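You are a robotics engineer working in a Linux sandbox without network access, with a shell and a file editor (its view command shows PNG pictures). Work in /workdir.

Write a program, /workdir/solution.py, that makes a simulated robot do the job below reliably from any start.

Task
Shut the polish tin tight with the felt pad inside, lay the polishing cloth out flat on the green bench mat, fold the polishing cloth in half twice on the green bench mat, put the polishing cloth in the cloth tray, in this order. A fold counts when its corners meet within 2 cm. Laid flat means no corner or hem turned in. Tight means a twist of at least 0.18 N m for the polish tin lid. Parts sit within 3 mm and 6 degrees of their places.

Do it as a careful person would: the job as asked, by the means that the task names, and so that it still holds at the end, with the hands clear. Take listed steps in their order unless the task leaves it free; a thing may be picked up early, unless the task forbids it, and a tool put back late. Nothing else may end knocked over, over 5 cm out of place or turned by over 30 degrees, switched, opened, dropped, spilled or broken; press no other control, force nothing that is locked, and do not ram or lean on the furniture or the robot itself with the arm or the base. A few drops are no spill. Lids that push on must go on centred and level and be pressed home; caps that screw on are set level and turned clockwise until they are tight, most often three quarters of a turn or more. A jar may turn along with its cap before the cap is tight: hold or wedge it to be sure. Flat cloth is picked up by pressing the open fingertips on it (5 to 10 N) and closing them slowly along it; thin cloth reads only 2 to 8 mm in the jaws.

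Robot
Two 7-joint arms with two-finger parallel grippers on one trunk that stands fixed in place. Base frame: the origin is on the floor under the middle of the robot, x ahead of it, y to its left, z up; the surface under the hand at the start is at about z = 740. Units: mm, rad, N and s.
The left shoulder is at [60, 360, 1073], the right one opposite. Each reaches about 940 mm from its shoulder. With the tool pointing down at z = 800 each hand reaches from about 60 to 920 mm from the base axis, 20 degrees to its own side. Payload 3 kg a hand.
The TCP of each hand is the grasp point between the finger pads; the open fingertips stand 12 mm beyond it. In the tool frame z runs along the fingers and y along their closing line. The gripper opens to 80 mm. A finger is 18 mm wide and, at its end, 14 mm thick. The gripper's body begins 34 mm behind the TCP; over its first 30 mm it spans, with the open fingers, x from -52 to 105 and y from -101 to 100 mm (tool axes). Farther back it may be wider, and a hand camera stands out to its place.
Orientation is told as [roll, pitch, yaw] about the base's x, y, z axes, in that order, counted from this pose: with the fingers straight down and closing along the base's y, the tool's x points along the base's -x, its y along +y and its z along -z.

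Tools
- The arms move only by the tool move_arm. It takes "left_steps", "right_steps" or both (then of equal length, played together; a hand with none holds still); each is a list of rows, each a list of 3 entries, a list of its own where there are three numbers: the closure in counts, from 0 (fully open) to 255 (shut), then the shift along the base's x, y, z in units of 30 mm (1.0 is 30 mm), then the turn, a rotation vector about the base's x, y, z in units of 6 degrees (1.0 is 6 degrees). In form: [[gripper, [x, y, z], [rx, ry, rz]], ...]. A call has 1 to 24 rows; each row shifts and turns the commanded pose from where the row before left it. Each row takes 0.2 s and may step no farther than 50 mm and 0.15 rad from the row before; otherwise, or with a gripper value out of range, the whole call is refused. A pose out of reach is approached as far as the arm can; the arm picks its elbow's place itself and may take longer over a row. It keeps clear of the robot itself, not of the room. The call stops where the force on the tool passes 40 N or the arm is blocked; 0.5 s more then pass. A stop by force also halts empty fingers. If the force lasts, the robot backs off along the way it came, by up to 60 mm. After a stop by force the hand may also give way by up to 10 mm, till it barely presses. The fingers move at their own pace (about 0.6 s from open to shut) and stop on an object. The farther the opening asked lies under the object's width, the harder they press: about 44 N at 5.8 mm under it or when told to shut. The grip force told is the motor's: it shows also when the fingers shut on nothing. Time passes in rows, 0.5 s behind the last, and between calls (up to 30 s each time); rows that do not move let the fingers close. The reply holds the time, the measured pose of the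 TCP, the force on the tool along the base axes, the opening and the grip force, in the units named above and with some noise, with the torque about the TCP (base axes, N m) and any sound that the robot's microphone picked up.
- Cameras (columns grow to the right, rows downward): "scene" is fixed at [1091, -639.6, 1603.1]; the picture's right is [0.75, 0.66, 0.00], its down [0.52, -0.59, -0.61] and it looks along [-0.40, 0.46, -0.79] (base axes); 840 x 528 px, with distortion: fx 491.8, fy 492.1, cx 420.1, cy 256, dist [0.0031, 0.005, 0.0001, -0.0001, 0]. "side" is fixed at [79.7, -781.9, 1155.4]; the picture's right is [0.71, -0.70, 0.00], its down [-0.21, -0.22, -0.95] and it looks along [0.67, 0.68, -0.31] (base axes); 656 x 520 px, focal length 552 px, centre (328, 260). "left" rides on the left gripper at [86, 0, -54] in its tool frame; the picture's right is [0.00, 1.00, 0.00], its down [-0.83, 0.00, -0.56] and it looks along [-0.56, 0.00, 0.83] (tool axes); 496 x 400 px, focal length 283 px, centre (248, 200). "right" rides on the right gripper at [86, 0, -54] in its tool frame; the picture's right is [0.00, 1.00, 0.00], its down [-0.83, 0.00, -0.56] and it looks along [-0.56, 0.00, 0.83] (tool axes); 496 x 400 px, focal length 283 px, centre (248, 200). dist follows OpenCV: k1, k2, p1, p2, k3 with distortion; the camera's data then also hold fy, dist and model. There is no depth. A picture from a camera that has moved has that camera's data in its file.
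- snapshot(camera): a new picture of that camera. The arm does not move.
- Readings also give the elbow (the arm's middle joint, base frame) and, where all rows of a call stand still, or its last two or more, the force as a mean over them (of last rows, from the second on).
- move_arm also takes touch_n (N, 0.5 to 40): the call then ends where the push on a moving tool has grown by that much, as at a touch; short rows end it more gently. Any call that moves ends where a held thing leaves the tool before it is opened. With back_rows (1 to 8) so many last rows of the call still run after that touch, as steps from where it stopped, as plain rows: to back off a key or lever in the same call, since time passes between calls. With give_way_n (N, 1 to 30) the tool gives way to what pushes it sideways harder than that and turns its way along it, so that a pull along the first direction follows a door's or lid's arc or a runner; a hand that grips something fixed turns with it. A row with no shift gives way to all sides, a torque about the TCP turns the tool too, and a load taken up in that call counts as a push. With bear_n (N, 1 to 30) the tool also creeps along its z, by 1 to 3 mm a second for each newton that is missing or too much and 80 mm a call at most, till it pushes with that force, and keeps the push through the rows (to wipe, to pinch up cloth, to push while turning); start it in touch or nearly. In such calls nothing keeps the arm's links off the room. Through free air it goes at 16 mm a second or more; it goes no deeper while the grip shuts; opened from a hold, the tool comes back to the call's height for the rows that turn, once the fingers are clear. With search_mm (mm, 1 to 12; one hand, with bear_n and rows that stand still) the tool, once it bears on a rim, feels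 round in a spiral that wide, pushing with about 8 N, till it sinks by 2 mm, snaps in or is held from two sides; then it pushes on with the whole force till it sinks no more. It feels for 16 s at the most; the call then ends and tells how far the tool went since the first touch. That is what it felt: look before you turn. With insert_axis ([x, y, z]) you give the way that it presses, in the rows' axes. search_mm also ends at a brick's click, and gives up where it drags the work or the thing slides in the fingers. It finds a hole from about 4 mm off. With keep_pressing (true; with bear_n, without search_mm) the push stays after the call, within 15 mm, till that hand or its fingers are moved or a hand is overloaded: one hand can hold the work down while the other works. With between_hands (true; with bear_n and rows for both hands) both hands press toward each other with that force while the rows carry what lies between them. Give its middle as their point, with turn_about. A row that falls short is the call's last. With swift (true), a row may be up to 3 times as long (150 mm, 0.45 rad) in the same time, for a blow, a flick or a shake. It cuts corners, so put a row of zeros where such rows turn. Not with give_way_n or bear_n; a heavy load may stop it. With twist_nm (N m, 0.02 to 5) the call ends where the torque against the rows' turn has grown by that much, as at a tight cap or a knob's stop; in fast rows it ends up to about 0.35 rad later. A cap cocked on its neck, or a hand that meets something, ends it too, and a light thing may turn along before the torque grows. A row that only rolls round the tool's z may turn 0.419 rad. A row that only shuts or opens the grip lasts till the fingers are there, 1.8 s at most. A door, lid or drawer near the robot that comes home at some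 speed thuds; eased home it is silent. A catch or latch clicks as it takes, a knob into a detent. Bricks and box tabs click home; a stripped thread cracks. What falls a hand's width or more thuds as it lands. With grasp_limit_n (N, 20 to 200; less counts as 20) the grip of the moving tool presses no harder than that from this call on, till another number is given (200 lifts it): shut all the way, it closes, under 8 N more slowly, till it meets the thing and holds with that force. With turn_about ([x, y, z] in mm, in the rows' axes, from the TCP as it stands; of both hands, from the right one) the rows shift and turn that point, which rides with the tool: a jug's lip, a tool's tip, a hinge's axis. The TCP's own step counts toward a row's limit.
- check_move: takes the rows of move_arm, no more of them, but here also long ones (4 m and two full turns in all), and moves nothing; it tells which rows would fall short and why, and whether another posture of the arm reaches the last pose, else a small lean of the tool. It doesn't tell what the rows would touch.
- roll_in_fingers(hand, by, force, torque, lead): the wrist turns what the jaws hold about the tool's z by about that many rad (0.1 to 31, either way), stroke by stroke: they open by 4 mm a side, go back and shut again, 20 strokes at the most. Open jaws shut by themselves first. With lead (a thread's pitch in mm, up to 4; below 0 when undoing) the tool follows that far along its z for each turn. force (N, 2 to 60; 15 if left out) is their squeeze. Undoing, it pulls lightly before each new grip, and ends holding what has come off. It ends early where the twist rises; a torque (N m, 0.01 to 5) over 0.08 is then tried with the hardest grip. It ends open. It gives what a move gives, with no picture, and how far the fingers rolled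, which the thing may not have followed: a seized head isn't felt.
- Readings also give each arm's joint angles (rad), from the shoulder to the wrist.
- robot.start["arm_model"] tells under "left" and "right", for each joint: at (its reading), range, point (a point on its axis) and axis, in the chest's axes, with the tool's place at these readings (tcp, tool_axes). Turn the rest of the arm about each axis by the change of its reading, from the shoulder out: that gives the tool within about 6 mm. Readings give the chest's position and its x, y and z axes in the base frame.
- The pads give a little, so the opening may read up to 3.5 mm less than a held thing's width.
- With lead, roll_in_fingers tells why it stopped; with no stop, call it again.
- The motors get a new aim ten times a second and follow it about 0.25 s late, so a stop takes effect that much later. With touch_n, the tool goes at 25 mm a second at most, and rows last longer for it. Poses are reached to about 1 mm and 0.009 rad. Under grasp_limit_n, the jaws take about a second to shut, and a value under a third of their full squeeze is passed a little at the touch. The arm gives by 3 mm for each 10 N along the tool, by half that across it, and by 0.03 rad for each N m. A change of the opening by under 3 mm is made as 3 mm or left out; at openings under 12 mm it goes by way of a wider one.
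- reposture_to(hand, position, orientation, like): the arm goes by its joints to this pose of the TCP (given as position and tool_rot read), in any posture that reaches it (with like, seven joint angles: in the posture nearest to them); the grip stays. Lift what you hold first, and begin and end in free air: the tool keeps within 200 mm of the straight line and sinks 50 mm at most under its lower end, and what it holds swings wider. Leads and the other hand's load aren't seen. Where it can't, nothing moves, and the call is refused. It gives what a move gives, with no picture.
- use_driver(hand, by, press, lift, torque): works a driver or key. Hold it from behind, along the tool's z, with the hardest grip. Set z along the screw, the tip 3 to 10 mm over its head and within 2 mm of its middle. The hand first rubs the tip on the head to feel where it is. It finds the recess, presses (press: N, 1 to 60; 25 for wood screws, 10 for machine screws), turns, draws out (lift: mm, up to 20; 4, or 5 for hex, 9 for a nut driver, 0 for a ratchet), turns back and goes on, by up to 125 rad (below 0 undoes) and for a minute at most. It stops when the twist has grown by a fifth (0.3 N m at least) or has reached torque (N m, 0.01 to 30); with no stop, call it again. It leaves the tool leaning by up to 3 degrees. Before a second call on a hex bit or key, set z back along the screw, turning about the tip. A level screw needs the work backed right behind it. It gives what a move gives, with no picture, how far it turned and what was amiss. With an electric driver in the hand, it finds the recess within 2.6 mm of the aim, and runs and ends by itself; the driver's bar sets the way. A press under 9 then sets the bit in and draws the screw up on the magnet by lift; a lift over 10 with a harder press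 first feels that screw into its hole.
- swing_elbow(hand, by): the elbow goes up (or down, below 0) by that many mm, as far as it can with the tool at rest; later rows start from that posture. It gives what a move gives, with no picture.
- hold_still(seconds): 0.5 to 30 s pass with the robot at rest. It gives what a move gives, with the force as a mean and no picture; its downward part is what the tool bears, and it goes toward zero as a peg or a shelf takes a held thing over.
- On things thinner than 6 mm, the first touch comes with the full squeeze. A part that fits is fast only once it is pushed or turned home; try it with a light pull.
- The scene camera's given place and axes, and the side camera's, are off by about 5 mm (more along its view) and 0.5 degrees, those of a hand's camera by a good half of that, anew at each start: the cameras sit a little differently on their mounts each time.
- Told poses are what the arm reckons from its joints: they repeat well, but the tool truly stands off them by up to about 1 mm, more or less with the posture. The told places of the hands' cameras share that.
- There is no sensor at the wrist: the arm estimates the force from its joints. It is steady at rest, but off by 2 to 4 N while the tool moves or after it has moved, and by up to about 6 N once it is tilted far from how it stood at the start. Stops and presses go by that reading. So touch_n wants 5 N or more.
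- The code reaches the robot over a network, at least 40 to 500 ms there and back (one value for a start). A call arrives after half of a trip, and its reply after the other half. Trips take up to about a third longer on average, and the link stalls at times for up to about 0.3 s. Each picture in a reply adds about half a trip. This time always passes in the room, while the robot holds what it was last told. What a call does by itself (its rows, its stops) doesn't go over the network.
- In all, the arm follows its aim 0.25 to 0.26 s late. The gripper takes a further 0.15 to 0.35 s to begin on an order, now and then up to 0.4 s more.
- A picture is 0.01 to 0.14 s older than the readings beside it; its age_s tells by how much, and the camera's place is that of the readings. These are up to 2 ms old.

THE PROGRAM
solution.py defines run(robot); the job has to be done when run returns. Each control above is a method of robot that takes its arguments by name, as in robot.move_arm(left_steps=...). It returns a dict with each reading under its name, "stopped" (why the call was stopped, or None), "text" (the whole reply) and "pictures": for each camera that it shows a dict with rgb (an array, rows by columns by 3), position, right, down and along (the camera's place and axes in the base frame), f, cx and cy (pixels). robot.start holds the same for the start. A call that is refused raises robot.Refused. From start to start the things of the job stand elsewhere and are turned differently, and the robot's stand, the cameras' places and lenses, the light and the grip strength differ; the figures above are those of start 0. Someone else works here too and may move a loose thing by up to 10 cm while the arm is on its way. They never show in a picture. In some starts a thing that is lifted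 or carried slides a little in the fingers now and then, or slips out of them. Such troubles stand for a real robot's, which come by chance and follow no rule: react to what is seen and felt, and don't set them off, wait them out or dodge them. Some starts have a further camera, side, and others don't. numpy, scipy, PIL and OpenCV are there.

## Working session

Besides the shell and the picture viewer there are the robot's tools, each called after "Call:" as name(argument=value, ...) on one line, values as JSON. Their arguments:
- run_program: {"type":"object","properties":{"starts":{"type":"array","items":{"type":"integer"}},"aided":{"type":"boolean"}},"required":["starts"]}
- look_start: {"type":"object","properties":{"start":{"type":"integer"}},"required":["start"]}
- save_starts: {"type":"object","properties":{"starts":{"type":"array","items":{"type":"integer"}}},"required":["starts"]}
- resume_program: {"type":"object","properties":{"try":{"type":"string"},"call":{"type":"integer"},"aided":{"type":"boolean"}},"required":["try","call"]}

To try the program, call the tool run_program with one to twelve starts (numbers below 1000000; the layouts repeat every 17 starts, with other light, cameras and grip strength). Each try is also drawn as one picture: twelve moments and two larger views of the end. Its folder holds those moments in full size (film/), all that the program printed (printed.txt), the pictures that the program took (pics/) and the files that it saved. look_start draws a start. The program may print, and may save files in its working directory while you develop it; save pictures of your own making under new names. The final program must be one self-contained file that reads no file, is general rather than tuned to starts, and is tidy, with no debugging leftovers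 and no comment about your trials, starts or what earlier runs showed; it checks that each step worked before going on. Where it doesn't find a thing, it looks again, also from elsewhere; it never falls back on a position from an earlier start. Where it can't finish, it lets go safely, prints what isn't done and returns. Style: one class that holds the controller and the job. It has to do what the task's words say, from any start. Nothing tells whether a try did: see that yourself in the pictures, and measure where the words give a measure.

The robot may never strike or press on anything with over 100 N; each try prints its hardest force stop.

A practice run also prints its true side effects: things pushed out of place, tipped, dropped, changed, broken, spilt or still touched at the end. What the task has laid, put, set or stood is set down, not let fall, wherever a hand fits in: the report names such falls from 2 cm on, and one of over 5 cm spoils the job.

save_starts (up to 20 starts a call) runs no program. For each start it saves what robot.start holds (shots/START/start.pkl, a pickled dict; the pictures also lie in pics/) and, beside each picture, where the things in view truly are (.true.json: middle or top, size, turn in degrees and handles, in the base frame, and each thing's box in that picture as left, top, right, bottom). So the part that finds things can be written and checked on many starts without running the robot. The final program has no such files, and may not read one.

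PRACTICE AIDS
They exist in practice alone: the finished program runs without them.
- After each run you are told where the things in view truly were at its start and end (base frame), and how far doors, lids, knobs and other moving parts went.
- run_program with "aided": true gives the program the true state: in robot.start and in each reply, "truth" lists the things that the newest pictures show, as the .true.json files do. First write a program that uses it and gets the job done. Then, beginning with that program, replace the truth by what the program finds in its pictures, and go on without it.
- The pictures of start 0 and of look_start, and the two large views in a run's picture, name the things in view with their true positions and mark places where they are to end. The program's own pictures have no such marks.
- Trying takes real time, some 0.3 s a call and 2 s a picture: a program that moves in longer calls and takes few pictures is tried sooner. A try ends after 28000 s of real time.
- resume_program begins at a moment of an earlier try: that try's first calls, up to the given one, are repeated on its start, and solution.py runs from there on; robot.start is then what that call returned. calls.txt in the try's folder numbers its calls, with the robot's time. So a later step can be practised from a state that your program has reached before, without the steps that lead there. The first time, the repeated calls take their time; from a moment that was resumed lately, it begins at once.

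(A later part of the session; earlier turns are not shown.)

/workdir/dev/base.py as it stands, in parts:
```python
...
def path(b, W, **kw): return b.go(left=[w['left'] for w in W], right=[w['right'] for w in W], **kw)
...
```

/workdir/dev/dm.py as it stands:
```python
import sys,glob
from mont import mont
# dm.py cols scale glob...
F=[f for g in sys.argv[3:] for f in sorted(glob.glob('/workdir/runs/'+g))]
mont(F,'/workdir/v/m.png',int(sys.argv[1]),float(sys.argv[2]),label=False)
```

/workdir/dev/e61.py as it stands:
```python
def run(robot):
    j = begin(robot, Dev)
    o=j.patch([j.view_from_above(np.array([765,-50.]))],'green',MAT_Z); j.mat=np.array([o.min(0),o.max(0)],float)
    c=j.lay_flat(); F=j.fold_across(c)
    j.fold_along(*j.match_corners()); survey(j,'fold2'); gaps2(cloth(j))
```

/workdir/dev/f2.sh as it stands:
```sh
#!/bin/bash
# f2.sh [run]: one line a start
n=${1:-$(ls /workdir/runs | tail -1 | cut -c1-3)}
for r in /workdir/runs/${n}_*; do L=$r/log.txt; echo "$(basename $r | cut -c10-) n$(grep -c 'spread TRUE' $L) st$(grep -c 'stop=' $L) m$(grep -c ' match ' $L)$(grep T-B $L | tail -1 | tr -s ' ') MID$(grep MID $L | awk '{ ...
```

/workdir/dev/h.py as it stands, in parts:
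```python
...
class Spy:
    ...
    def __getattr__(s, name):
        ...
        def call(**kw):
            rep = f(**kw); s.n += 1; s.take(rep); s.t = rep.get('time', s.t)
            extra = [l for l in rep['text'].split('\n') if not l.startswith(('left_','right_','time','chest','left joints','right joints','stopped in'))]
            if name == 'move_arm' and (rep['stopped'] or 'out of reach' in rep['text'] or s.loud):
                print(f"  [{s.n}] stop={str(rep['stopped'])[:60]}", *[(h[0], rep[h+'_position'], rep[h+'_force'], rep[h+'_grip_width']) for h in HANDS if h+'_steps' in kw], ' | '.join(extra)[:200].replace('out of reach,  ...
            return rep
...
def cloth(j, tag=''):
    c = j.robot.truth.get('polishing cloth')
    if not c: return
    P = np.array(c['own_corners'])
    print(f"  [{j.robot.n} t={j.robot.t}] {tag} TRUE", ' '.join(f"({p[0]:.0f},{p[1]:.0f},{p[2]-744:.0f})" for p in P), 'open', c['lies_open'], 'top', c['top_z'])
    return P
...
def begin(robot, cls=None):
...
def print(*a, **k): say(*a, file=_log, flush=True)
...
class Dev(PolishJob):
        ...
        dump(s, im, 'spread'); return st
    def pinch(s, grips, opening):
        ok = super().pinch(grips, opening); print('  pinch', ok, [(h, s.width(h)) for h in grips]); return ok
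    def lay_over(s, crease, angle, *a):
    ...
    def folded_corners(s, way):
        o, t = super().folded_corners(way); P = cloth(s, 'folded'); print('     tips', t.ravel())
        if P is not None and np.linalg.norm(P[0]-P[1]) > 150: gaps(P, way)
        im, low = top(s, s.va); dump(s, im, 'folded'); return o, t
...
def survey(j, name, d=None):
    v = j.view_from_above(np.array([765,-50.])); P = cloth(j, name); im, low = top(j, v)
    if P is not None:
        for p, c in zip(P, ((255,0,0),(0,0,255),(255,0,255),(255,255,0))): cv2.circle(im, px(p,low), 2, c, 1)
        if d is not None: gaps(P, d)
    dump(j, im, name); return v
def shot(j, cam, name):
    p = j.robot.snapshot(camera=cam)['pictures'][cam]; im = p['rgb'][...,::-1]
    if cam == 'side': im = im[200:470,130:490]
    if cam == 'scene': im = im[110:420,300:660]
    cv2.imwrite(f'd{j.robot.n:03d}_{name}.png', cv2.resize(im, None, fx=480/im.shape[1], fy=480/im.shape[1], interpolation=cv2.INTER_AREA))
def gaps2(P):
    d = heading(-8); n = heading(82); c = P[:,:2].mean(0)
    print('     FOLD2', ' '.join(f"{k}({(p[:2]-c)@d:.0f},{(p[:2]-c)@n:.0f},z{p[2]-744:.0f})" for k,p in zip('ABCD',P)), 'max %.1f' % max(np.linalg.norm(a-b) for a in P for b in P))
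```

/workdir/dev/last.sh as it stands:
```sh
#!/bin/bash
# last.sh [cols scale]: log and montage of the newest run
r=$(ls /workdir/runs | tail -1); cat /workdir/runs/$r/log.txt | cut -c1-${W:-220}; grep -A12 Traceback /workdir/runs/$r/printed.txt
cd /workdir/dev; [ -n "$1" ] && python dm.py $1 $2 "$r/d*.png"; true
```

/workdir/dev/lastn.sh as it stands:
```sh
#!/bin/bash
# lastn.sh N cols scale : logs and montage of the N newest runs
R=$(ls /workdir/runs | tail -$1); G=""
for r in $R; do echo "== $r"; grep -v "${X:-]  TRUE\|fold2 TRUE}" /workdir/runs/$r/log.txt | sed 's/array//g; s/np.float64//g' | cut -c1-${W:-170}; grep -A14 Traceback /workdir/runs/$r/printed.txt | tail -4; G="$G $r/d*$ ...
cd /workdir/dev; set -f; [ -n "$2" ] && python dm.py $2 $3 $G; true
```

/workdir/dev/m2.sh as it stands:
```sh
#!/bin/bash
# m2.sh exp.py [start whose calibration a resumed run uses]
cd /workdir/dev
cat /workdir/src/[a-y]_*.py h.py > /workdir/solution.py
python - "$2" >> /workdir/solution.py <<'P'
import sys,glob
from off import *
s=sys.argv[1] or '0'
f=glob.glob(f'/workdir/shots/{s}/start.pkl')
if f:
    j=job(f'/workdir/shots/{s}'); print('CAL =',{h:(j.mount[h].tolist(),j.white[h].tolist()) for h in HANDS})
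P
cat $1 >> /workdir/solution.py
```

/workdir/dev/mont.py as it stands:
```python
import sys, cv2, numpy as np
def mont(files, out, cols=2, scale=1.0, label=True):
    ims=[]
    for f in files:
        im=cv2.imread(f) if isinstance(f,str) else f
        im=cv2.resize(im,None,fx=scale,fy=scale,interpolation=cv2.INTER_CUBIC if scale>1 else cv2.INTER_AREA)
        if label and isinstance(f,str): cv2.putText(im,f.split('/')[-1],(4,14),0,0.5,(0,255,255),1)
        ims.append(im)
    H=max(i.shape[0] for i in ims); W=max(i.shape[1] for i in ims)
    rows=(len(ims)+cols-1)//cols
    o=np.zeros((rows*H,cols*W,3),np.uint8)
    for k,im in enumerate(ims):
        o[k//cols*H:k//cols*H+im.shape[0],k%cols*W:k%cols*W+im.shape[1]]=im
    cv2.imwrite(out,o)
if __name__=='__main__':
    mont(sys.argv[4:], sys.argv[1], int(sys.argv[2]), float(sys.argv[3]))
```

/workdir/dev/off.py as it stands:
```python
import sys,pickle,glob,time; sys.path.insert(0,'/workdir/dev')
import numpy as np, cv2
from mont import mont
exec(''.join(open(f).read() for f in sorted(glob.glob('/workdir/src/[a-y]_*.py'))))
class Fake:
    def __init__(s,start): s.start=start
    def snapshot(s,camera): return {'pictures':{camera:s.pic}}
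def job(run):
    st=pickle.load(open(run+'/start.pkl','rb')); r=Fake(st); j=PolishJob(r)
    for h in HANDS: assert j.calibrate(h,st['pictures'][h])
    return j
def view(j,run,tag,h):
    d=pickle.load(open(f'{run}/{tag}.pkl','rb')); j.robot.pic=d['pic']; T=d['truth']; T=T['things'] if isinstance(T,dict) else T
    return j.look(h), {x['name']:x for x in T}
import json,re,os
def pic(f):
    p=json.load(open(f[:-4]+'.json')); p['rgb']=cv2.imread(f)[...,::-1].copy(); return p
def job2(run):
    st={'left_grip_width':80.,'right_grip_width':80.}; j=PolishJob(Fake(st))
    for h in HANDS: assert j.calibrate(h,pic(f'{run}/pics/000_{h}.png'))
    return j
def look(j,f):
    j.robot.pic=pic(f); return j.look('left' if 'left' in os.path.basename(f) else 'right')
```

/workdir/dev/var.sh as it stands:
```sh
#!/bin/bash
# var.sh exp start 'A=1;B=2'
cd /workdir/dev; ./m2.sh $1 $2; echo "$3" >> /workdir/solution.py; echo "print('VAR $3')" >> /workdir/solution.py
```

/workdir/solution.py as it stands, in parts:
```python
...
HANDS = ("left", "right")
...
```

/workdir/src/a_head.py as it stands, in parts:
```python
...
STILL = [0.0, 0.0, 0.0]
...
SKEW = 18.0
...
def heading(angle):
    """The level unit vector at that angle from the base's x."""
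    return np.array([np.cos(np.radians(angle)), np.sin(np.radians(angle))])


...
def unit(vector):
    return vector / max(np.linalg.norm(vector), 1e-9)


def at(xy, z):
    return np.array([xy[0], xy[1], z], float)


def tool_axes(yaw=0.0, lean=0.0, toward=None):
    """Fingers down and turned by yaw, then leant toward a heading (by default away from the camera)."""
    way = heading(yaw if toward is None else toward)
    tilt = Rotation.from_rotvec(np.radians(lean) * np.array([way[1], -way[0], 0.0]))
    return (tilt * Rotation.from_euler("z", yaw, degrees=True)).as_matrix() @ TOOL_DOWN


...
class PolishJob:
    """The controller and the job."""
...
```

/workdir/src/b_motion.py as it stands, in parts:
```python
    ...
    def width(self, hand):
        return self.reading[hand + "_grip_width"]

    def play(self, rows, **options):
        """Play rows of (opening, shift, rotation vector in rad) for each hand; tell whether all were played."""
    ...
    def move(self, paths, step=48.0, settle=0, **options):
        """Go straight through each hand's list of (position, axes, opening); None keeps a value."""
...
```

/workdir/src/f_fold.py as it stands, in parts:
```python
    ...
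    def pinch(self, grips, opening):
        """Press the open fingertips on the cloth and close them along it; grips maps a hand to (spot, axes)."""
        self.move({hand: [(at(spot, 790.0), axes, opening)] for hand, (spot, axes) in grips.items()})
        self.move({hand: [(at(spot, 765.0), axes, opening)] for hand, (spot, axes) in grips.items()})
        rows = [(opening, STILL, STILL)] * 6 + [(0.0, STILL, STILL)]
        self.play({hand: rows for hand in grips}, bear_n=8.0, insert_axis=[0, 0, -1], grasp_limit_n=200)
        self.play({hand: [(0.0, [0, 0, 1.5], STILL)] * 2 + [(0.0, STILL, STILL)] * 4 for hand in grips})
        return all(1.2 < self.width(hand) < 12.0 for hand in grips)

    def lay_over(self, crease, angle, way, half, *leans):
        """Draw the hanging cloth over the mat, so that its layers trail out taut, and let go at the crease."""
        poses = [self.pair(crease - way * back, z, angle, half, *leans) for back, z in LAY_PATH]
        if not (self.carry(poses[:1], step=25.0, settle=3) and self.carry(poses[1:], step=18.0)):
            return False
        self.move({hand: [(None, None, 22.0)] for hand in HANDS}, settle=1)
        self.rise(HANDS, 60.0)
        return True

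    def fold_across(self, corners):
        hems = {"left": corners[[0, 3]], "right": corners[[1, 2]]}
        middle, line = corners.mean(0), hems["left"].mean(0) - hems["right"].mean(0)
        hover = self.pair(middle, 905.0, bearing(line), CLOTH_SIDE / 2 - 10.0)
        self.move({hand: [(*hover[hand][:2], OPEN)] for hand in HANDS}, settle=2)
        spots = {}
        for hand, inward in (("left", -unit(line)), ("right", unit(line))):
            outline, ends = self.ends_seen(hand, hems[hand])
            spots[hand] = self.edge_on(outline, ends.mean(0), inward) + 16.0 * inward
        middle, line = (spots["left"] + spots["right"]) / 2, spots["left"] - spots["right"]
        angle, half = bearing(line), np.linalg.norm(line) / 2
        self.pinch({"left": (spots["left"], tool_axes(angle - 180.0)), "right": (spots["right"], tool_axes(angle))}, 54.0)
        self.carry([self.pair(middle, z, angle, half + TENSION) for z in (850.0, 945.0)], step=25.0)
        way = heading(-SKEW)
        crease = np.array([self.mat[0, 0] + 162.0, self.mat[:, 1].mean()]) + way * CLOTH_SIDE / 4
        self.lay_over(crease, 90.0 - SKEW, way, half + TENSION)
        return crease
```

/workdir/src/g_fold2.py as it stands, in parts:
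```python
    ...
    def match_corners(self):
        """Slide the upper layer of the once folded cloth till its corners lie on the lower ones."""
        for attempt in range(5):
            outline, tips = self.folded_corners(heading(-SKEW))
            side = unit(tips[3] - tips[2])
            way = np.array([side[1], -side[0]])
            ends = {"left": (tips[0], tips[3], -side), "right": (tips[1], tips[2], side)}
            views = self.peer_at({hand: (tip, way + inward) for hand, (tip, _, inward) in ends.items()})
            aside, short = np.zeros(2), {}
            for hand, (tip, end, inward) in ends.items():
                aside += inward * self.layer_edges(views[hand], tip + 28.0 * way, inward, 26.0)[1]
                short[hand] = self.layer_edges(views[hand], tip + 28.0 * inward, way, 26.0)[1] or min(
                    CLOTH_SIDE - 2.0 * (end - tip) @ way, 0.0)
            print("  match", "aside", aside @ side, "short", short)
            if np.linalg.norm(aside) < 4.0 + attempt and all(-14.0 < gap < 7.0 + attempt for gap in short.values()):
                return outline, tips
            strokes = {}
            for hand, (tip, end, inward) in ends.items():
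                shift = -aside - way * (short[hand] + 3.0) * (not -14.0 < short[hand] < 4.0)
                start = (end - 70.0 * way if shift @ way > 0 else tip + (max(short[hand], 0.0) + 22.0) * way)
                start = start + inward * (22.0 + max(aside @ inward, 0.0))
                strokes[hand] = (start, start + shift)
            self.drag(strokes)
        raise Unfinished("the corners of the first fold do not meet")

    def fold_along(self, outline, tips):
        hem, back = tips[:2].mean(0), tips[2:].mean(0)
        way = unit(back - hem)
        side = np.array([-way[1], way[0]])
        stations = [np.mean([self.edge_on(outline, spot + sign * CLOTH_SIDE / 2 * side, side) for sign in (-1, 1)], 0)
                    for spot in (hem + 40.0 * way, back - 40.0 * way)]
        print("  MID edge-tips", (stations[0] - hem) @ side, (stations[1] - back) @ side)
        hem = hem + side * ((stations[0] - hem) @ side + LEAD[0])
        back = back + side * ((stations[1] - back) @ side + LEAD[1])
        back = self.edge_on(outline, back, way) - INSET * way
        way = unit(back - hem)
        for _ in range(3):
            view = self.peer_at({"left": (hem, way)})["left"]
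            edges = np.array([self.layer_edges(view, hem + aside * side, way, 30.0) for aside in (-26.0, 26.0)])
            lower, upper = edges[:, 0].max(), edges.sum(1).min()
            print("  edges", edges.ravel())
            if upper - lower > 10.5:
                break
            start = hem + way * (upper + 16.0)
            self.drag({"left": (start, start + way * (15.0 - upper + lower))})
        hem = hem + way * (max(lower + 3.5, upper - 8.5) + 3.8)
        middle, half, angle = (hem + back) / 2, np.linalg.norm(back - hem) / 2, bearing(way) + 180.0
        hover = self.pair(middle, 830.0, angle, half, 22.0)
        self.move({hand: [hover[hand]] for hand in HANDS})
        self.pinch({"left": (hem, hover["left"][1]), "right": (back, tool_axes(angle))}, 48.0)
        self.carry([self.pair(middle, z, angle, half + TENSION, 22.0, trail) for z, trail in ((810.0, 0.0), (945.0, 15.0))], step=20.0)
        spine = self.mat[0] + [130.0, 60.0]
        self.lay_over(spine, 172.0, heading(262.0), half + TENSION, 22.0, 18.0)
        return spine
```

View /workdir/v/m.png

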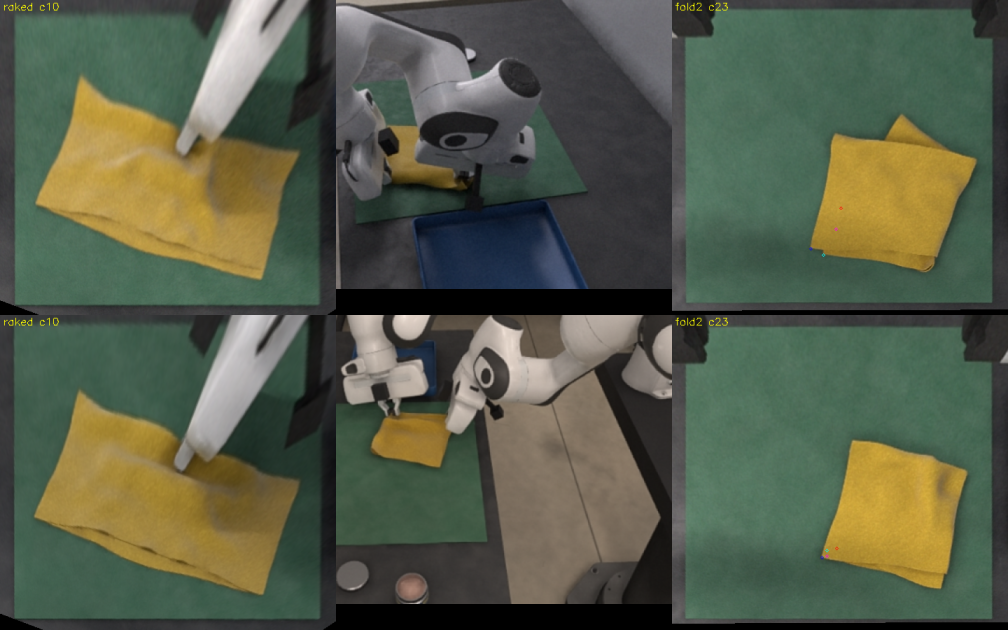

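```bash
cd /workdir; python - <<'E'
p='src/g_fold2.py'; s=open(p).read()
s=s.replace("shift = -aside - way","shift = -aside - 5.0 * unit(aside) - way")
s=s.replace('self.pinch({"left": (hem, hover["left"][1]), "right": (back, tool_axes(angle))}, 48.0)','self.pinch({"left": (hem, hover["left"][1], 44.0), "right": (back, tool_axes(angle), WR)})')
s=s.replace("22.0, trail)","24.0, trail)").replace("half, 22.0)","half, 24.0)").replace("TENSION, 22.0, 18.0","TENSION, 24.0, 18.0")
open(p,'w').write(s)
p='src/f_fold.py'; s=open(p).read()
a=s.index("    def pinch"); b=s.index("        self.play({hand: [(0.0, [0, 0, 1.5]")
s=s[:a]+'''    def pinch(self, grips):
        """Press the open fingertips on the cloth and close them along it; grips maps a hand to (spot, axes, opening)."""
        for z in (790.0, 765.0):
            self.move({hand: [(at(spot, z), axes, opening)] for hand, (spot, axes, opening) in grips.items()})
        self.play({hand: [(opening, STILL, STILL)] * 6 + [(0.0, STILL, STILL)] for hand, (_, _, opening) in grips.items()},
                  bear_n=8.0, insert_axis=[0, 0, -1], grasp_limit_n=200)
'''+s[b:]
s=s.replace('''self.pinch({"left": (spots["left"], tool_axes(angle - 180.0)), "right": (spots["right"], tool_axes(angle))}, 54.0)''','''self.pinch({"left": (spots["left"], tool_axes(angle - 180.0), 54.0), "right": (spots["right"], tool_axes(angle), 54.0)})''')
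open(p,'w').write(s)
p='dev/h.py'; s=open(p).read()
s=s.replace("def pinch(s, grips, opening):\n        ok = super().pinch(grips, opening)","def pinch(s, grips):\n        ok = super().pinch(grips)")
open(p,'w').write(s)
E
cd dev; ./var.sh e61.py 0 'INSET=20.0;LEAD=(4,4);WR=36.'
```

```text
(no output)
```

Call:
run_program(starts=[19,20,21,22,23,24], aided=true)

```text
start 19: the program ran to its end; ended at 295 s after 126 calls; force stops 1, the hardest at 40 N; side effects: none; picture: runs/083_start19/film.png
truly, at the start (base frame, mm): polish tin middle [633.0, 241.0, 760.0], turned -107.0 degrees; felt pad middle [719.0, 248.0, 746.0], turned -114.0 degrees; polish tin lid middle [827.0, 230.0, 746.0], turned -102.0 degrees; polishing cloth middle [765.0, -29.0, 759.0], its own corners [[660.0, 30.0, 745.0], [696.0, -147.0, 745.0], [853.0, -96.0, 745.0], [822.0, 88.0, 745.0]], 33% lying open; green bench mat top [765.0, -50.0, 744.0], turned -90.0 degrees; cloth tray top [765.0, -415.0, 744.0], turned -90.0 degrees; cloth tray middle [765.0, -415.0, 755.0], turned -90.0 degrees
truly, at the end (base frame, mm): polish tin middle [633.0, 241.0, 760.0], turned -107.0 degrees; felt pad middle [719.0, 248.0, 746.0], turned -114.0 degrees; polish tin lid middle [827.0, 230.0, 746.0], turned -102.0 degrees; polishing cloth middle [656.0, -88.0, 753.0], its own corners [[551.0, -41.0, 748.0], [556.0, -56.0, 745.0], [546.0, -44.0, 745.0], [570.0, -33.0, 747.0]], 27% lying open; green bench mat top [765.0, -50.0, 744.0], turned -90.0 degrees; cloth tray top [765.0, -415.0, 744.0], turned -90.0 degrees

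start 20: the program ran to its end; ended at 190 s after 96 calls; force stops 0; side effects: none; picture: runs/083_start20/film.png
truly, at the start (base frame, mm): polish tin middle [674.0, 214.0, 760.0], turned -89.0 degrees; felt pad middle [747.0, 285.0, 746.0], turned -83.0 degrees; polish tin lid middle [827.0, 219.0, 746.0], turned -91.0 degrees; polishing cloth middle [765.0, -29.0, 759.0], its own corners [[660.0, 30.0, 745.0], [696.0, -147.0, 745.0], [853.0, -96.0, 745.0], [822.0, 88.0, 745.0]], 33% lying open; green bench mat top [765.0, -50.0, 744.0], turned -90.0 degrees; cloth tray top [765.0, -415.0, 744.0], turned -90.0 degrees; cloth tray middle [765.0, -415.0, 755.0], turned -90.0 degrees
truly, at the end (base frame, mm): polish tin middle [674.0, 214.0, 760.0], turned -89.0 degrees; felt pad middle [747.0, 285.0, 746.0], turned -83.0 degrees; polish tin lid middle [827.0, 219.0, 746.0], turned -91.0 degrees; polishing cloth middle [652.0, -91.0, 758.0], its own corners [[573.0, -31.0, 749.0], [569.0, -54.0, 745.0], [571.0, -40.0, 747.0], [574.0, -40.0, 748.0]], 19% lying open; green bench mat top [765.0, -50.0, 744.0], turned -90.0 degrees; cloth tray top [765.0, -415.0, 744.0], turned -90.0 degrees

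start 21: the program crashed; ended at 223 s after 106 calls; force stops 0; side effects: none; picture: runs/083_start21/film.png
truly, at the start (base frame, mm): polish tin middle [658.0, 248.0, 760.0], turned -102.0 degrees; felt pad middle [732.0, 352.0, 746.0], turned -63.0 degrees; polish tin lid middle [756.0, 230.0, 746.0], turned -118.0 degrees; polishing cloth middle [765.0, -29.0, 759.0], its own corners [[660.0, 30.0, 745.0], [696.0, -147.0, 745.0], [853.0, -96.0, 745.0], [822.0, 88.0, 745.0]], 33% lying open; green bench mat top [765.0, -50.0, 744.0], turned -90.0 degrees; cloth tray top [765.0, -415.0, 744.0], turned -90.0 degrees; cloth tray middle [765.0, -415.0, 755.0], turned -90.0 degrees
truly, at the end (base frame, mm): polish tin middle [658.0, 248.0, 760.0], turned -102.0 degrees; felt pad middle [732.0, 352.0, 746.0], turned -63.0 degrees; polish tin lid middle [756.0, 230.0, 746.0], turned -118.0 degrees; polishing cloth middle [664.0, 28.0, 764.0], its own corners [[597.0, 60.0, 745.0], [577.0, 18.0, 745.0], [576.0, 40.0, 745.0], [606.0, 36.0, 745.0]], 21% lying open; green bench mat top [765.0, -50.0, 744.0], turned -90.0 degrees; cloth tray top [765.0, -415.0, 744.0], turned -90.0 degrees
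Traceback (most recent call last):
  File "solution.py", line 609, in run
    j.fold_along(*j.match_corners()); survey(j,'fold2'); gaps2(cloth(j))
    ~~~~~~~~~~~~^^^^^^^^^^^^^^^^^^^^
  File "solution.py", line 513, in fold_along
    self.lay_over(spine, 172.0, heading(262.0), half + TENSION, 24.0, 18.0)
    ~~~~~~~~~~~~~^^^^^^^^^^^^^^^^^^^^^^^^^^^^^^^^^^^^^^^^^^^^^^^^^^^^^^^^^^
  File "solution.py", line 580, in lay_over
    assert super().lay_over(crease, angle, *a)
           ~~~~~~~~~~~~~~~~^^^^^^^^^^^^^^^^^^^
AssertionError

start 22: the program ran to its end; ended at 248 s after 126 calls; force stops 0; side effects: none; picture: runs/083_start22/film.png
truly, at the start (base frame, mm): polish tin middle [634.0, 258.0, 760.0], turned -80.0 degrees; felt pad middle [857.0, 350.0, 746.0], turned -60.0 degrees; polish tin lid middle [848.0, 232.0, 746.0], turned -92.0 degrees; polishing cloth middle [765.0, -29.0, 759.0], its own corners [[660.0, 30.0, 745.0], [696.0, -147.0, 745.0], [853.0, -96.0, 745.0], [822.0, 88.0, 745.0]], 33% lying open; green bench mat top [765.0, -50.0, 744.0], turned -90.0 degrees; cloth tray top [765.0, -415.0, 744.0], turned -90.0 degrees; cloth tray middle [765.0, -415.0, 755.0], turned -90.0 degrees
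truly, at the end (base frame, mm): polish tin middle [634.0, 258.0, 760.0], turned -80.0 degrees; felt pad middle [857.0, 350.0, 746.0], turned -60.0 degrees; polish tin lid middle [848.0, 232.0, 746.0], turned -92.0 degrees; polishing cloth middle [667.0, -100.0, 754.0], its own corners [[560.0, -49.0, 748.0], [570.0, -63.0, 745.0], [566.0, -45.0, 745.0], [583.0, -39.0, 747.0]], 26% lying open; green bench mat top [765.0, -50.0, 744.0], turned -90.0 degrees; cloth tray top [765.0, -415.0, 744.0], turned -90.0 degrees

start 23: the program ran to its end; ended at 234 s after 116 calls; force stops 0; side effects: none; picture: runs/083_start23/film.png
truly, at the start (base frame, mm): polish tin middle [665.0, 236.0, 760.0], turned -109.0 degrees; felt pad middle [769.0, 316.0, 746.0], turned -82.0 degrees; polish tin lid middle [804.0, 225.0, 746.0], turned -89.0 degrees; polishing cloth middle [765.0, -29.0, 759.0], its own corners [[660.0, 30.0, 745.0], [696.0, -147.0, 745.0], [853.0, -96.0, 745.0], [822.0, 88.0, 745.0]], 33% lying open; green bench mat top [765.0, -50.0, 744.0], turned -90.0 degrees; cloth tray top [765.0, -415.0, 744.0], turned -90.0 degrees; cloth tray middle [765.0, -415.0, 755.0], turned -90.0 degrees
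truly, at the end (base frame, mm): polish tin middle [665.0, 236.0, 760.0], turned -109.0 degrees; felt pad middle [769.0, 316.0, 746.0], turned -82.0 degrees; polish tin lid middle [804.0, 225.0, 746.0], turned -89.0 degrees; polishing cloth middle [701.0, -122.0, 751.0], its own corners [[623.0, -29.0, 750.0], [638.0, -39.0, 745.0], [633.0, -32.0, 746.0], [634.0, -31.0, 748.0]], 26% lying open; green bench mat top [765.0, -50.0, 744.0], turned -90.0 degrees; cloth tray top [765.0, -415.0, 744.0], turned -90.0 degrees

start 24: the program ran to its end; ended at 220 s after 116 calls; force stops 0; side effects: none; picture: runs/083_start24/film.png
truly, at the start (base frame, mm): polish tin middle [677.0, 253.0, 760.0], turned -60.0 degrees; felt pad middle [742.0, 377.0, 746.0], turned -62.0 degrees; polish tin lid middle [825.0, 229.0, 746.0], turned -93.0 degrees; polishing cloth middle [765.0, -29.0, 759.0], its own corners [[660.0, 30.0, 745.0], [696.0, -147.0, 745.0], [853.0, -97.0, 745.0], [822.0, 87.0, 745.0]], 33% lying open; green bench mat top [765.0, -50.0, 744.0], turned -90.0 degrees; cloth tray top [765.0, -415.0, 744.0], turned -90.0 degrees; cloth tray middle [765.0, -415.0, 755.0], turned -90.0 degrees
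truly, at the end (base frame, mm): polish tin middle [677.0, 253.0, 760.0], turned -60.0 degrees; felt pad middle [742.0, 377.0, 746.0], turned -62.0 degrees; polish tin lid middle [825.0, 229.0, 746.0], turned -93.0 degrees; polishing cloth middle [655.0, -97.0, 754.0], its own corners [[551.0, -49.0, 746.0], [560.0, -65.0, 745.0], [544.0, -54.0, 745.0], [569.0, -44.0, 747.0]], 26% lying open; green bench mat top [765.0, -50.0, 744.0], turned -90.0 degrees; cloth tray top [765.0, -415.0, 744.0], turned -90.0 degrees
```

```bash
cd /workdir/dev; ./f2.sh; python dm.py 6 0.46 "083_*/d*fold2.png"
```

```text
19 n16 st1 m2 T-B [-4.7 1.6] [-3.5 -2.2] MID-1.0,-4.9 w 6.2 0.0 A(-5,2) B(2,-12) C(-10,-2) D(13,12) max 27.0|
20 n10 st1 m2 T-B [-4.8 -1.5] [-3.5 -2.2] MID-1.0,-5.2 w 2.1 0.0 A(-0,10) B(-1,-13) C(-1,1) D(2,2) max 23.7|
21 n13 st1 m2 T-B [-5.4 0.4] [-3.8 -1.2] MID-1.3,-4.9 w 7.0 0.0 
           ~~~~~~~~~~~~~~~~^^^^^^^^^^^^^^^^^^^
AssertionError
22 n16 st0 m2 T-B [-5.7 -1.9] [-4.1 -3.4] MID0.1,-4.0 w 7.2 0.0 A(-10,-1) B(2,-14) C(-4,3) D(12,12) max 27.4|
23 n14 st0 m2 T-B [-2.9 -0.9] [-3.5 -2.2] MID-0.5,-3.9 w 6.8 2.2 A(-9,2) B(7,-5) C(1,1) D(2,2) max 18.7|
24 n14 st1 m2 T-B [-5.4 0.4] [-2.9 -4.1] MID-0.8,-5.3 w 6.5 0.0 A(-6,3) B(6,-11) C(-12,-3) D(12,11) max 27.0|
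```

View /workdir/v/m.png

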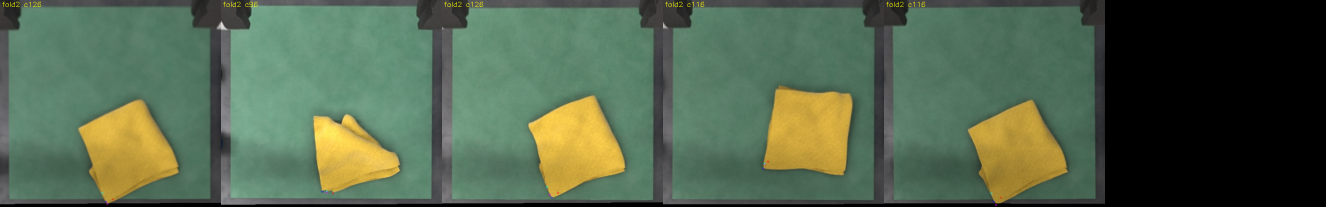

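```bash
cd /workdir/dev; grep -h stop= ../runs/083_start*/log.txt | cut -c1-250 | sed 's/out of reach//'; grep -H 'folded TRUE' ../runs/083_start2[24]/log.txt | cut -c9-50; cat > e64.py <<'E'
class D2(Dev):
    def pinch(s, grips):
        for z in (790.0, 765.0):
            s.move({hand: [(at(spot, z), axes, opening)] for hand, (spot, axes, opening) in grips.items()})
        s.robot.loud = True; shot(s,'right','a')
        s.play({hand: [(opening, STILL, STILL)] * 6 for hand, (_, _, opening) in grips.items()}, bear_n=8.0, insert_axis=[0, 0, -1], grasp_limit_n=200); shot(s,'right','b')
        s.play({hand: [(opening, STILL, STILL)] * 3 + [(0.0, STILL, STILL)] for hand, (_, _, opening) in grips.items()}, bear_n=8.0, insert_axis=[0, 0, -1], grasp_limit_n=200); shot(s,'right','c')
        s.play({hand: [(0.0, [0, 0, 1.5], STILL)] * 2 + [(0.0, STILL, STILL)] * 4 for hand in grips}); s.robot.loud = False
        raise SystemExit
def run(robot):
    j = begin(robot, D2); j.mat=np.array([[552,-267],[979,168.]])
    try: j.fold_along(*PolishJob.folded_corners(j,heading(-SKEW)))
    except SystemExit: pass
E
./var.sh e64.py 22 'INSET=20.0;LEAD=(4,4);WR=36.'; ls ../shots
```

```text
  [13] stop=stopped in row 24 (left hand): the force on the tool passed  ('l', [586.4, 130.5, 756.1], [0.9, -0.7, 1.1], 0.0) stops so far: 1, the hardest at 40 N
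  [89] stop=stopped in row 3 (right hand): the held thing left the tool; ('l', [644.9, -20.1, 799.0], [0.8, 1.1, -1.2], 2.1) ('r', [780.1, -71.9, 799.0], [-0.4, 0.1, 1.0], 0.0) 
  [106] stop=stopped in row 6 (left hand): the held thing left the tool;  ('l', [643.5, 18.1, 935.1], [-0.8, -0.7, 1.0], 0.0) ('r', [787.8, -3.2, 934.9], [-1.7, -0.2, 0.8], 0.0) 
  [37] stop=None ('l', [894.1, 114.8, 761.7], [1.4, 0.4, -2.4], 0.0) ('r', [797.6, -159.2, 761.6], [-0.4, -3.3, 0.9], 0.0) left hand OOR: row 3 (row 3: the arm is stretched; short by 0.0 mm and 0.0 rad)
083_start22/log.txt:  [100 t=197.2] folded
083_start22/log.txt:  [108 t=208.0] folded
083_start24/log.txt:  [90 t=168.6] folded 
083_start24/log.txt:  [98 t=180.2] folded 
0
1
10
11
12
13
14
15
16
2
3
4
5
6
7
8
9
```

```bash
cd /workdir/dev; cat > m2.sh <<'E'
#!/bin/bash
# m2.sh exp.py [start whose calibration a resumed run uses]
cd /workdir/dev
cat /workdir/src/[a-y]_*.py h.py > /workdir/solution.py
python - "$2" >> /workdir/solution.py <<'P'
import sys,glob
from off import *
s=sys.argv[1] or '0'
for r in sorted(glob.glob(f'/workdir/runs/*_start{s}')):
    if os.path.exists(r+'/pics/000_left.png') and os.path.exists(r+'/pics/000_right.png'):
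        j=job2(r); print('CAL =',{h:(j.mount[h].tolist(),j.white[h].tolist()) for h in HANDS}); break
P
cat $1 >> /workdir/solution.py
E
./var.sh e64.py 22 'INSET=20.0;LEAD=(4,4);WR=36.'; grep -c CAL ../solution.py
```

```text
2
```

Call:
resume_program(try="083_start22", call=111, aided=true)

```text
start 22: the program ran to its end; ended at 235 s after 13 calls; force stops 0; side effects: polish cloth is still touched; picture: runs/084_start22/film.png
truly, at the start (base frame, mm): polish tin middle [634.0, 258.0, 760.0], turned -80.0 degrees; felt pad middle [857.0, 350.0, 746.0], turned -60.0 degrees; polish tin lid middle [848.0, 232.0, 746.0], turned -92.0 degrees; polishing cloth middle [765.0, -29.0, 759.0], its own corners [[660.0, 30.0, 745.0], [696.0, -147.0, 745.0], [853.0, -96.0, 745.0], [822.0, 88.0, 745.0]], 33% lying open; green bench mat top [765.0, -50.0, 744.0], turned -90.0 degrees; cloth tray top [765.0, -415.0, 744.0], turned -90.0 degrees; cloth tray middle [765.0, -415.0, 755.0], turned -90.0 degrees
truly, at the end (base frame, mm): polish tin middle [634.0, 258.0, 760.0], turned -80.0 degrees; felt pad middle [857.0, 350.0, 746.0], turned -60.0 degrees; polish tin lid middle [848.0, 232.0, 746.0], turned -92.0 degrees; polishing cloth middle [711.0, -49.0, 747.0], its own corners [[678.0, 128.0, 747.0], [582.0, -170.0, 746.0], [585.0, -167.0, 745.0], [685.0, 125.0, 745.0]], 49% lying open; green bench mat top [765.0, -50.0, 744.0], turned -90.0 degrees; cloth tray top [765.0, -415.0, 744.0], turned -90.0 degrees; cloth tray middle [765.0, -415.0, 755.0], turned -90.0 degrees
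```

```bash
cd /workdir/dev; ./last.sh 3 0.8
```

```text
VAR INSET=20.0;LEAD=(4,4);WR=36.
  MID edge-tips 0.08130096412473946 -3.72102468211668
  edges [-10.   13.  -10.3  16.2]
  [9] stop=None ('l', [638.2, -22.2, 760.3], [-10.1, 5.7, 17.4], 43.9) ('r', [774.4, -69.2, 758.3], [0.0, -3.0, 9.0], 36.2) 
  [11] stop=None ('l', [639.0, -22.4, 760.4], [-2.0, 1.1, 8.9], 6.7) ('r', [775.1, -68.6, 758.3], [1.2, -0.3, 9.2], 0.0) 
  [13] stop=None ('l', [638.9, -22.2, 760.6], [0.6, -1.1, 3.7], 2.2) ('r', [774.7, -68.7, 758.6], [2.3, 0.4, 4.8], 0.0) 
```

View /workdir/v/m.png

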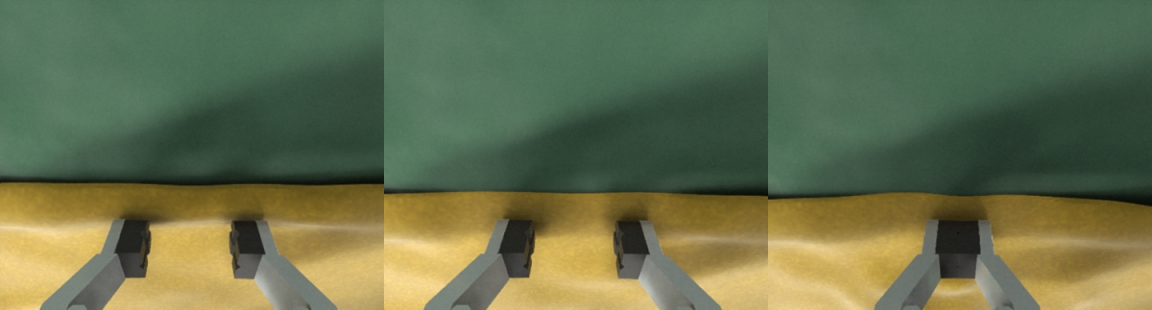

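```bash
cd /workdir; python - <<'E'
p='src/f_fold.py'; s=open(p).read()
s=s.replace("def pinch(self, grips):","def pinch(self, grips, force=8.0):").replace("bear_n=8.0, insert_axis=[0, 0, -1], grasp","bear_n=force, insert_axis=[0, 0, -1], grasp").replace("(790.0, 765.0)","(790.0, 763.5)").replace("* 6 + [(0.0, STILL, STILL)] for","* 8 + [(0.0, STILL, STILL)] for").replace("[0, 0, 1.5]","[0, 0, 0.2 * force]")
open(p,'w').write(s)
p='src/g_fold2.py'; s=open(p).read()
s=s.replace('44.0), "right": (back, tool_axes(angle), WR)})','WL), "right": (back, tool_axes(angle), WR)}, FORCE)')
open(p,'w').write(s)
p='dev/h.py'; s=open(p).read()
s=s.replace("def pinch(s, grips):\n        ok = super().pinch(grips)","def pinch(s, grips, *a):\n        ok = super().pinch(grips, *a)")
open(p,'w').write(s)
E
cd dev; cat > e65.py <<'E'
class D2(Dev):
    def pinch(s, grips, *a):
        ok = super().pinch(grips, *a); shot(s,'scene','p'); return ok
def run(robot):
    j = begin(robot, D2); j.mat=np.array([[552,-267],[979,168.]])
    j.fold_along(*PolishJob.folded_corners(j,heading(-SKEW))); survey(j,'fold2'); gaps2(cloth(j))
E
./var.sh e65.py 22 'INSET=12.0;LEAD=(4,4);WR=68.;WL=60.;FORCE=8.'
```

```text
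(no output)
```

Call:
resume_program(try="083_start22", call=111, aided=true)

```text
start 22: the program ran to its end; ended at 257 s after 18 calls; force stops 0; side effects: none; picture: runs/085_start22/film.png
truly, at the start (base frame, mm): polish tin middle [634.0, 258.0, 760.0], turned -80.0 degrees; felt pad middle [857.0, 350.0, 746.0], turned -60.0 degrees; polish tin lid middle [848.0, 232.0, 746.0], turned -92.0 degrees; polishing cloth middle [765.0, -29.0, 759.0], its own corners [[660.0, 30.0, 745.0], [696.0, -147.0, 745.0], [853.0, -96.0, 745.0], [822.0, 88.0, 745.0]], 33% lying open; green bench mat top [765.0, -50.0, 744.0], turned -90.0 degrees; cloth tray top [765.0, -415.0, 744.0], turned -90.0 degrees; cloth tray middle [765.0, -415.0, 755.0], turned -90.0 degrees
truly, at the end (base frame, mm): polish tin middle [634.0, 258.0, 760.0], turned -80.0 degrees; felt pad middle [857.0, 350.0, 746.0], turned -60.0 degrees; polish tin lid middle [848.0, 232.0, 746.0], turned -92.0 degrees; polishing cloth middle [699.0, -120.0, 751.0], its own corners [[632.0, -22.0, 750.0], [635.0, -32.0, 745.0], [638.0, -32.0, 747.0], [637.0, -24.0, 748.0]], 26% lying open; green bench mat top [765.0, -50.0, 744.0], turned -90.0 degrees; cloth tray top [765.0, -415.0, 744.0], turned -90.0 degrees
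```

```bash
cd /workdir/dev; ./var.sh e65.py 22 'INSET=12.0;LEAD=(4,4);WR=68.;WL=60.;FORCE=15.'
```

```text
(no output)
```

Call:
resume_program(try="083_start22", call=111, aided=true)

```text
start 22: the program ran to its end; ended at 250 s after 18 calls; force stops 1, the hardest at 40 N; side effects: none; picture: runs/086_start22/film.png
truly, at the start (base frame, mm): polish tin middle [634.0, 258.0, 760.0], turned -80.0 degrees; felt pad middle [857.0, 350.0, 746.0], turned -60.0 degrees; polish tin lid middle [848.0, 232.0, 746.0], turned -92.0 degrees; polishing cloth middle [765.0, -29.0, 759.0], its own corners [[660.0, 30.0, 745.0], [696.0, -147.0, 745.0], [853.0, -96.0, 745.0], [822.0, 88.0, 745.0]], 33% lying open; green bench mat top [765.0, -50.0, 744.0], turned -90.0 degrees; cloth tray top [765.0, -415.0, 744.0], turned -90.0 degrees; cloth tray middle [765.0, -415.0, 755.0], turned -90.0 degrees
truly, at the end (base frame, mm): polish tin middle [634.0, 258.0, 760.0], turned -80.0 degrees; felt pad middle [857.0, 350.0, 746.0], turned -60.0 degrees; polish tin lid middle [848.0, 232.0, 746.0], turned -92.0 degrees; polishing cloth middle [694.0, -122.0, 751.0], its own corners [[629.0, -28.0, 750.0], [631.0, -35.0, 745.0], [633.0, -29.0, 747.0], [635.0, -26.0, 748.0]], 26% lying open; green bench mat top [765.0, -50.0, 744.0], turned -90.0 degrees; cloth tray top [765.0, -415.0, 744.0], turned -90.0 degrees
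```

```bash
cd /workdir/dev; ./var.sh e65.py 22 'INSET=12.0;LEAD=(4,4);WR=48.;WL=48.;FORCE=15.'
```

```text
(no output)
```

Call:
resume_program(try="083_start22", call=111, aided=true)

```text
start 22: the program ran to its end; ended at 248 s after 18 calls; force stops 0; side effects: none; picture: runs/087_start22/film.png
truly, at the start (base frame, mm): polish tin middle [634.0, 258.0, 760.0], turned -80.0 degrees; felt pad middle [857.0, 350.0, 746.0], turned -60.0 degrees; polish tin lid middle [848.0, 232.0, 746.0], turned -92.0 degrees; polishing cloth middle [765.0, -29.0, 759.0], its own corners [[660.0, 30.0, 745.0], [696.0, -147.0, 745.0], [853.0, -96.0, 745.0], [822.0, 88.0, 745.0]], 33% lying open; green bench mat top [765.0, -50.0, 744.0], turned -90.0 degrees; cloth tray top [765.0, -415.0, 744.0], turned -90.0 degrees; cloth tray middle [765.0, -415.0, 755.0], turned -90.0 degrees
truly, at the end (base frame, mm): polish tin middle [634.0, 258.0, 760.0], turned -80.0 degrees; felt pad middle [857.0, 350.0, 746.0], turned -60.0 degrees; polish tin lid middle [848.0, 232.0, 746.0], turned -92.0 degrees; polishing cloth middle [696.0, -117.0, 749.0], its own corners [[619.0, -24.0, 749.0], [628.0, -31.0, 745.0], [633.0, -29.0, 746.0], [630.0, -25.0, 748.0]], 27% lying open; green bench mat top [765.0, -50.0, 744.0], turned -90.0 degrees; cloth tray top [765.0, -415.0, 744.0], turned -90.0 degrees
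```

```bash
cd /workdir/dev; X='TRUE\|MID\|edges' ./lastn.sh 3 6 0.46
```

```text
== 085_start22
VAR INSET=12.0;LEAD=(4,4);WR=68.;WL=60.;FORCE=8.
  pinch True [('left', 4.1), ('right', 4.6)]
  [12] HANG A(16,28,z36) B(9,-9,z32) C(10,-5,z31) D(12,11,z30)
     FOLD2 A(-4,5,z6) B(0,-5,z1) C(3,-4,z3) D(1,4,z4) max 12.0
== 086_start22
VAR INSET=12.0;LEAD=(4,4);WR=68.;WL=60.;FORCE=15.
  [8] stop=stopped in row 9 (left hand): the force on the tool passed i ('l', [638.6, -22.7, 761.6], [1.3, 0.0, 3.2], 4.1) ('r', [782.8, -71.5, 759.1], [-1.7, -0.5, 1.1],
  pinch True [('left', 4.1), ('right', 1.9)]
  [12] HANG A(17,22,z39) B(7,-6,z36) C(8,-3,z31) D(22,22,z36)
     FOLD2 A(-3,1,z6) B(-0,-6,z1) C(1,1,z3) D(2,4,z4) max 10.3
== 087_start22
VAR INSET=12.0;LEAD=(4,4);WR=48.;WL=48.;FORCE=15.
  pinch True [('left', 3.8), ('right', 1.9)]
  [12] HANG A(3,18,z33) B(2,-13,z35) C(8,-12,z31) D(10,11,z30)
     FOLD2 A(-9,2,z5) B(1,-4,z1) C(6,-1,z2) D(2,3,z4) max 15.2
```

View /workdir/v/m.png

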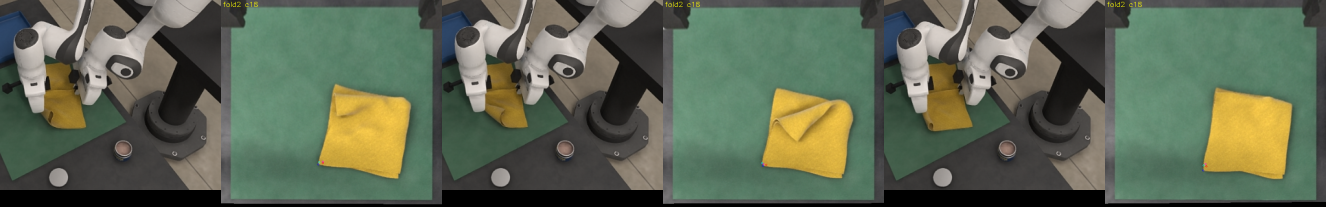

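```bash
cd /workdir; python - <<'E'
p='src/f_fold.py'; s=open(p).read()
a=s.index("    def pinch"); b=s.index("    def lay_over")
s=s[:a]+'''    def pinch(self, grips, opening, force):
        """Press the open fingertips on the cloth and close them along it; grips maps a hand to (spot, axes)."""
        for _ in range(4):
            for z in (790.0, 763.5):
                self.move({hand: [(at(spot, z), axes, opening)] for hand, (spot, axes) in grips.items()})
            self.play({hand: [(opening, STILL, STILL)] * 8 + [(0.0, STILL, STILL)] for hand in grips},
                      bear_n=force, insert_axis=[0, 0, -1], grasp_limit_n=200)
            self.play({hand: [(0.0, [0, 0, 0.2 * force], STILL)] * 2 + [(0.0, STILL, STILL)] * 4 for hand in grips})
            print("  pinched", [self.width(hand) for hand in grips])
            grips = {hand: grip for hand, grip in grips.items() if not 1.2 < self.width(hand) < 12.0}
            if not grips:
                return True
            opening, force = opening + 6.0, force + 2.0
        return False

'''+s[b:]
s=s.replace('''self.pinch({"left": (spots["left"], tool_axes(angle - 180.0), 54.0), "right": (spots["right"], tool_axes(angle), 54.0)})''','''self.pinch({"left": (spots["left"], tool_axes(angle - 180.0)), "right": (spots["right"], tool_axes(angle))},
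                   54.0, 8.0)''')
open(p,'w').write(s)
p='src/g_fold2.py'; s=open(p).read()
s=s.replace('hover["left"][1], WL), "right": (back, tool_axes(angle), WR)}, FORCE)','hover["left"][1]), "right": (back, tool_axes(angle))}, WR, FORCE)')
open(p,'w').write(s)
E
cd dev; sed -i 's/ w\$(grep pinch \$L/ p$(grep -c pinched $L) w$(grep "pinch " $L/' f2.sh; ./var.sh e61.py 0 'INSET=12.0;LEAD=(5,5);WR=48.;FORCE=15.'
```

```text
(no output)
```

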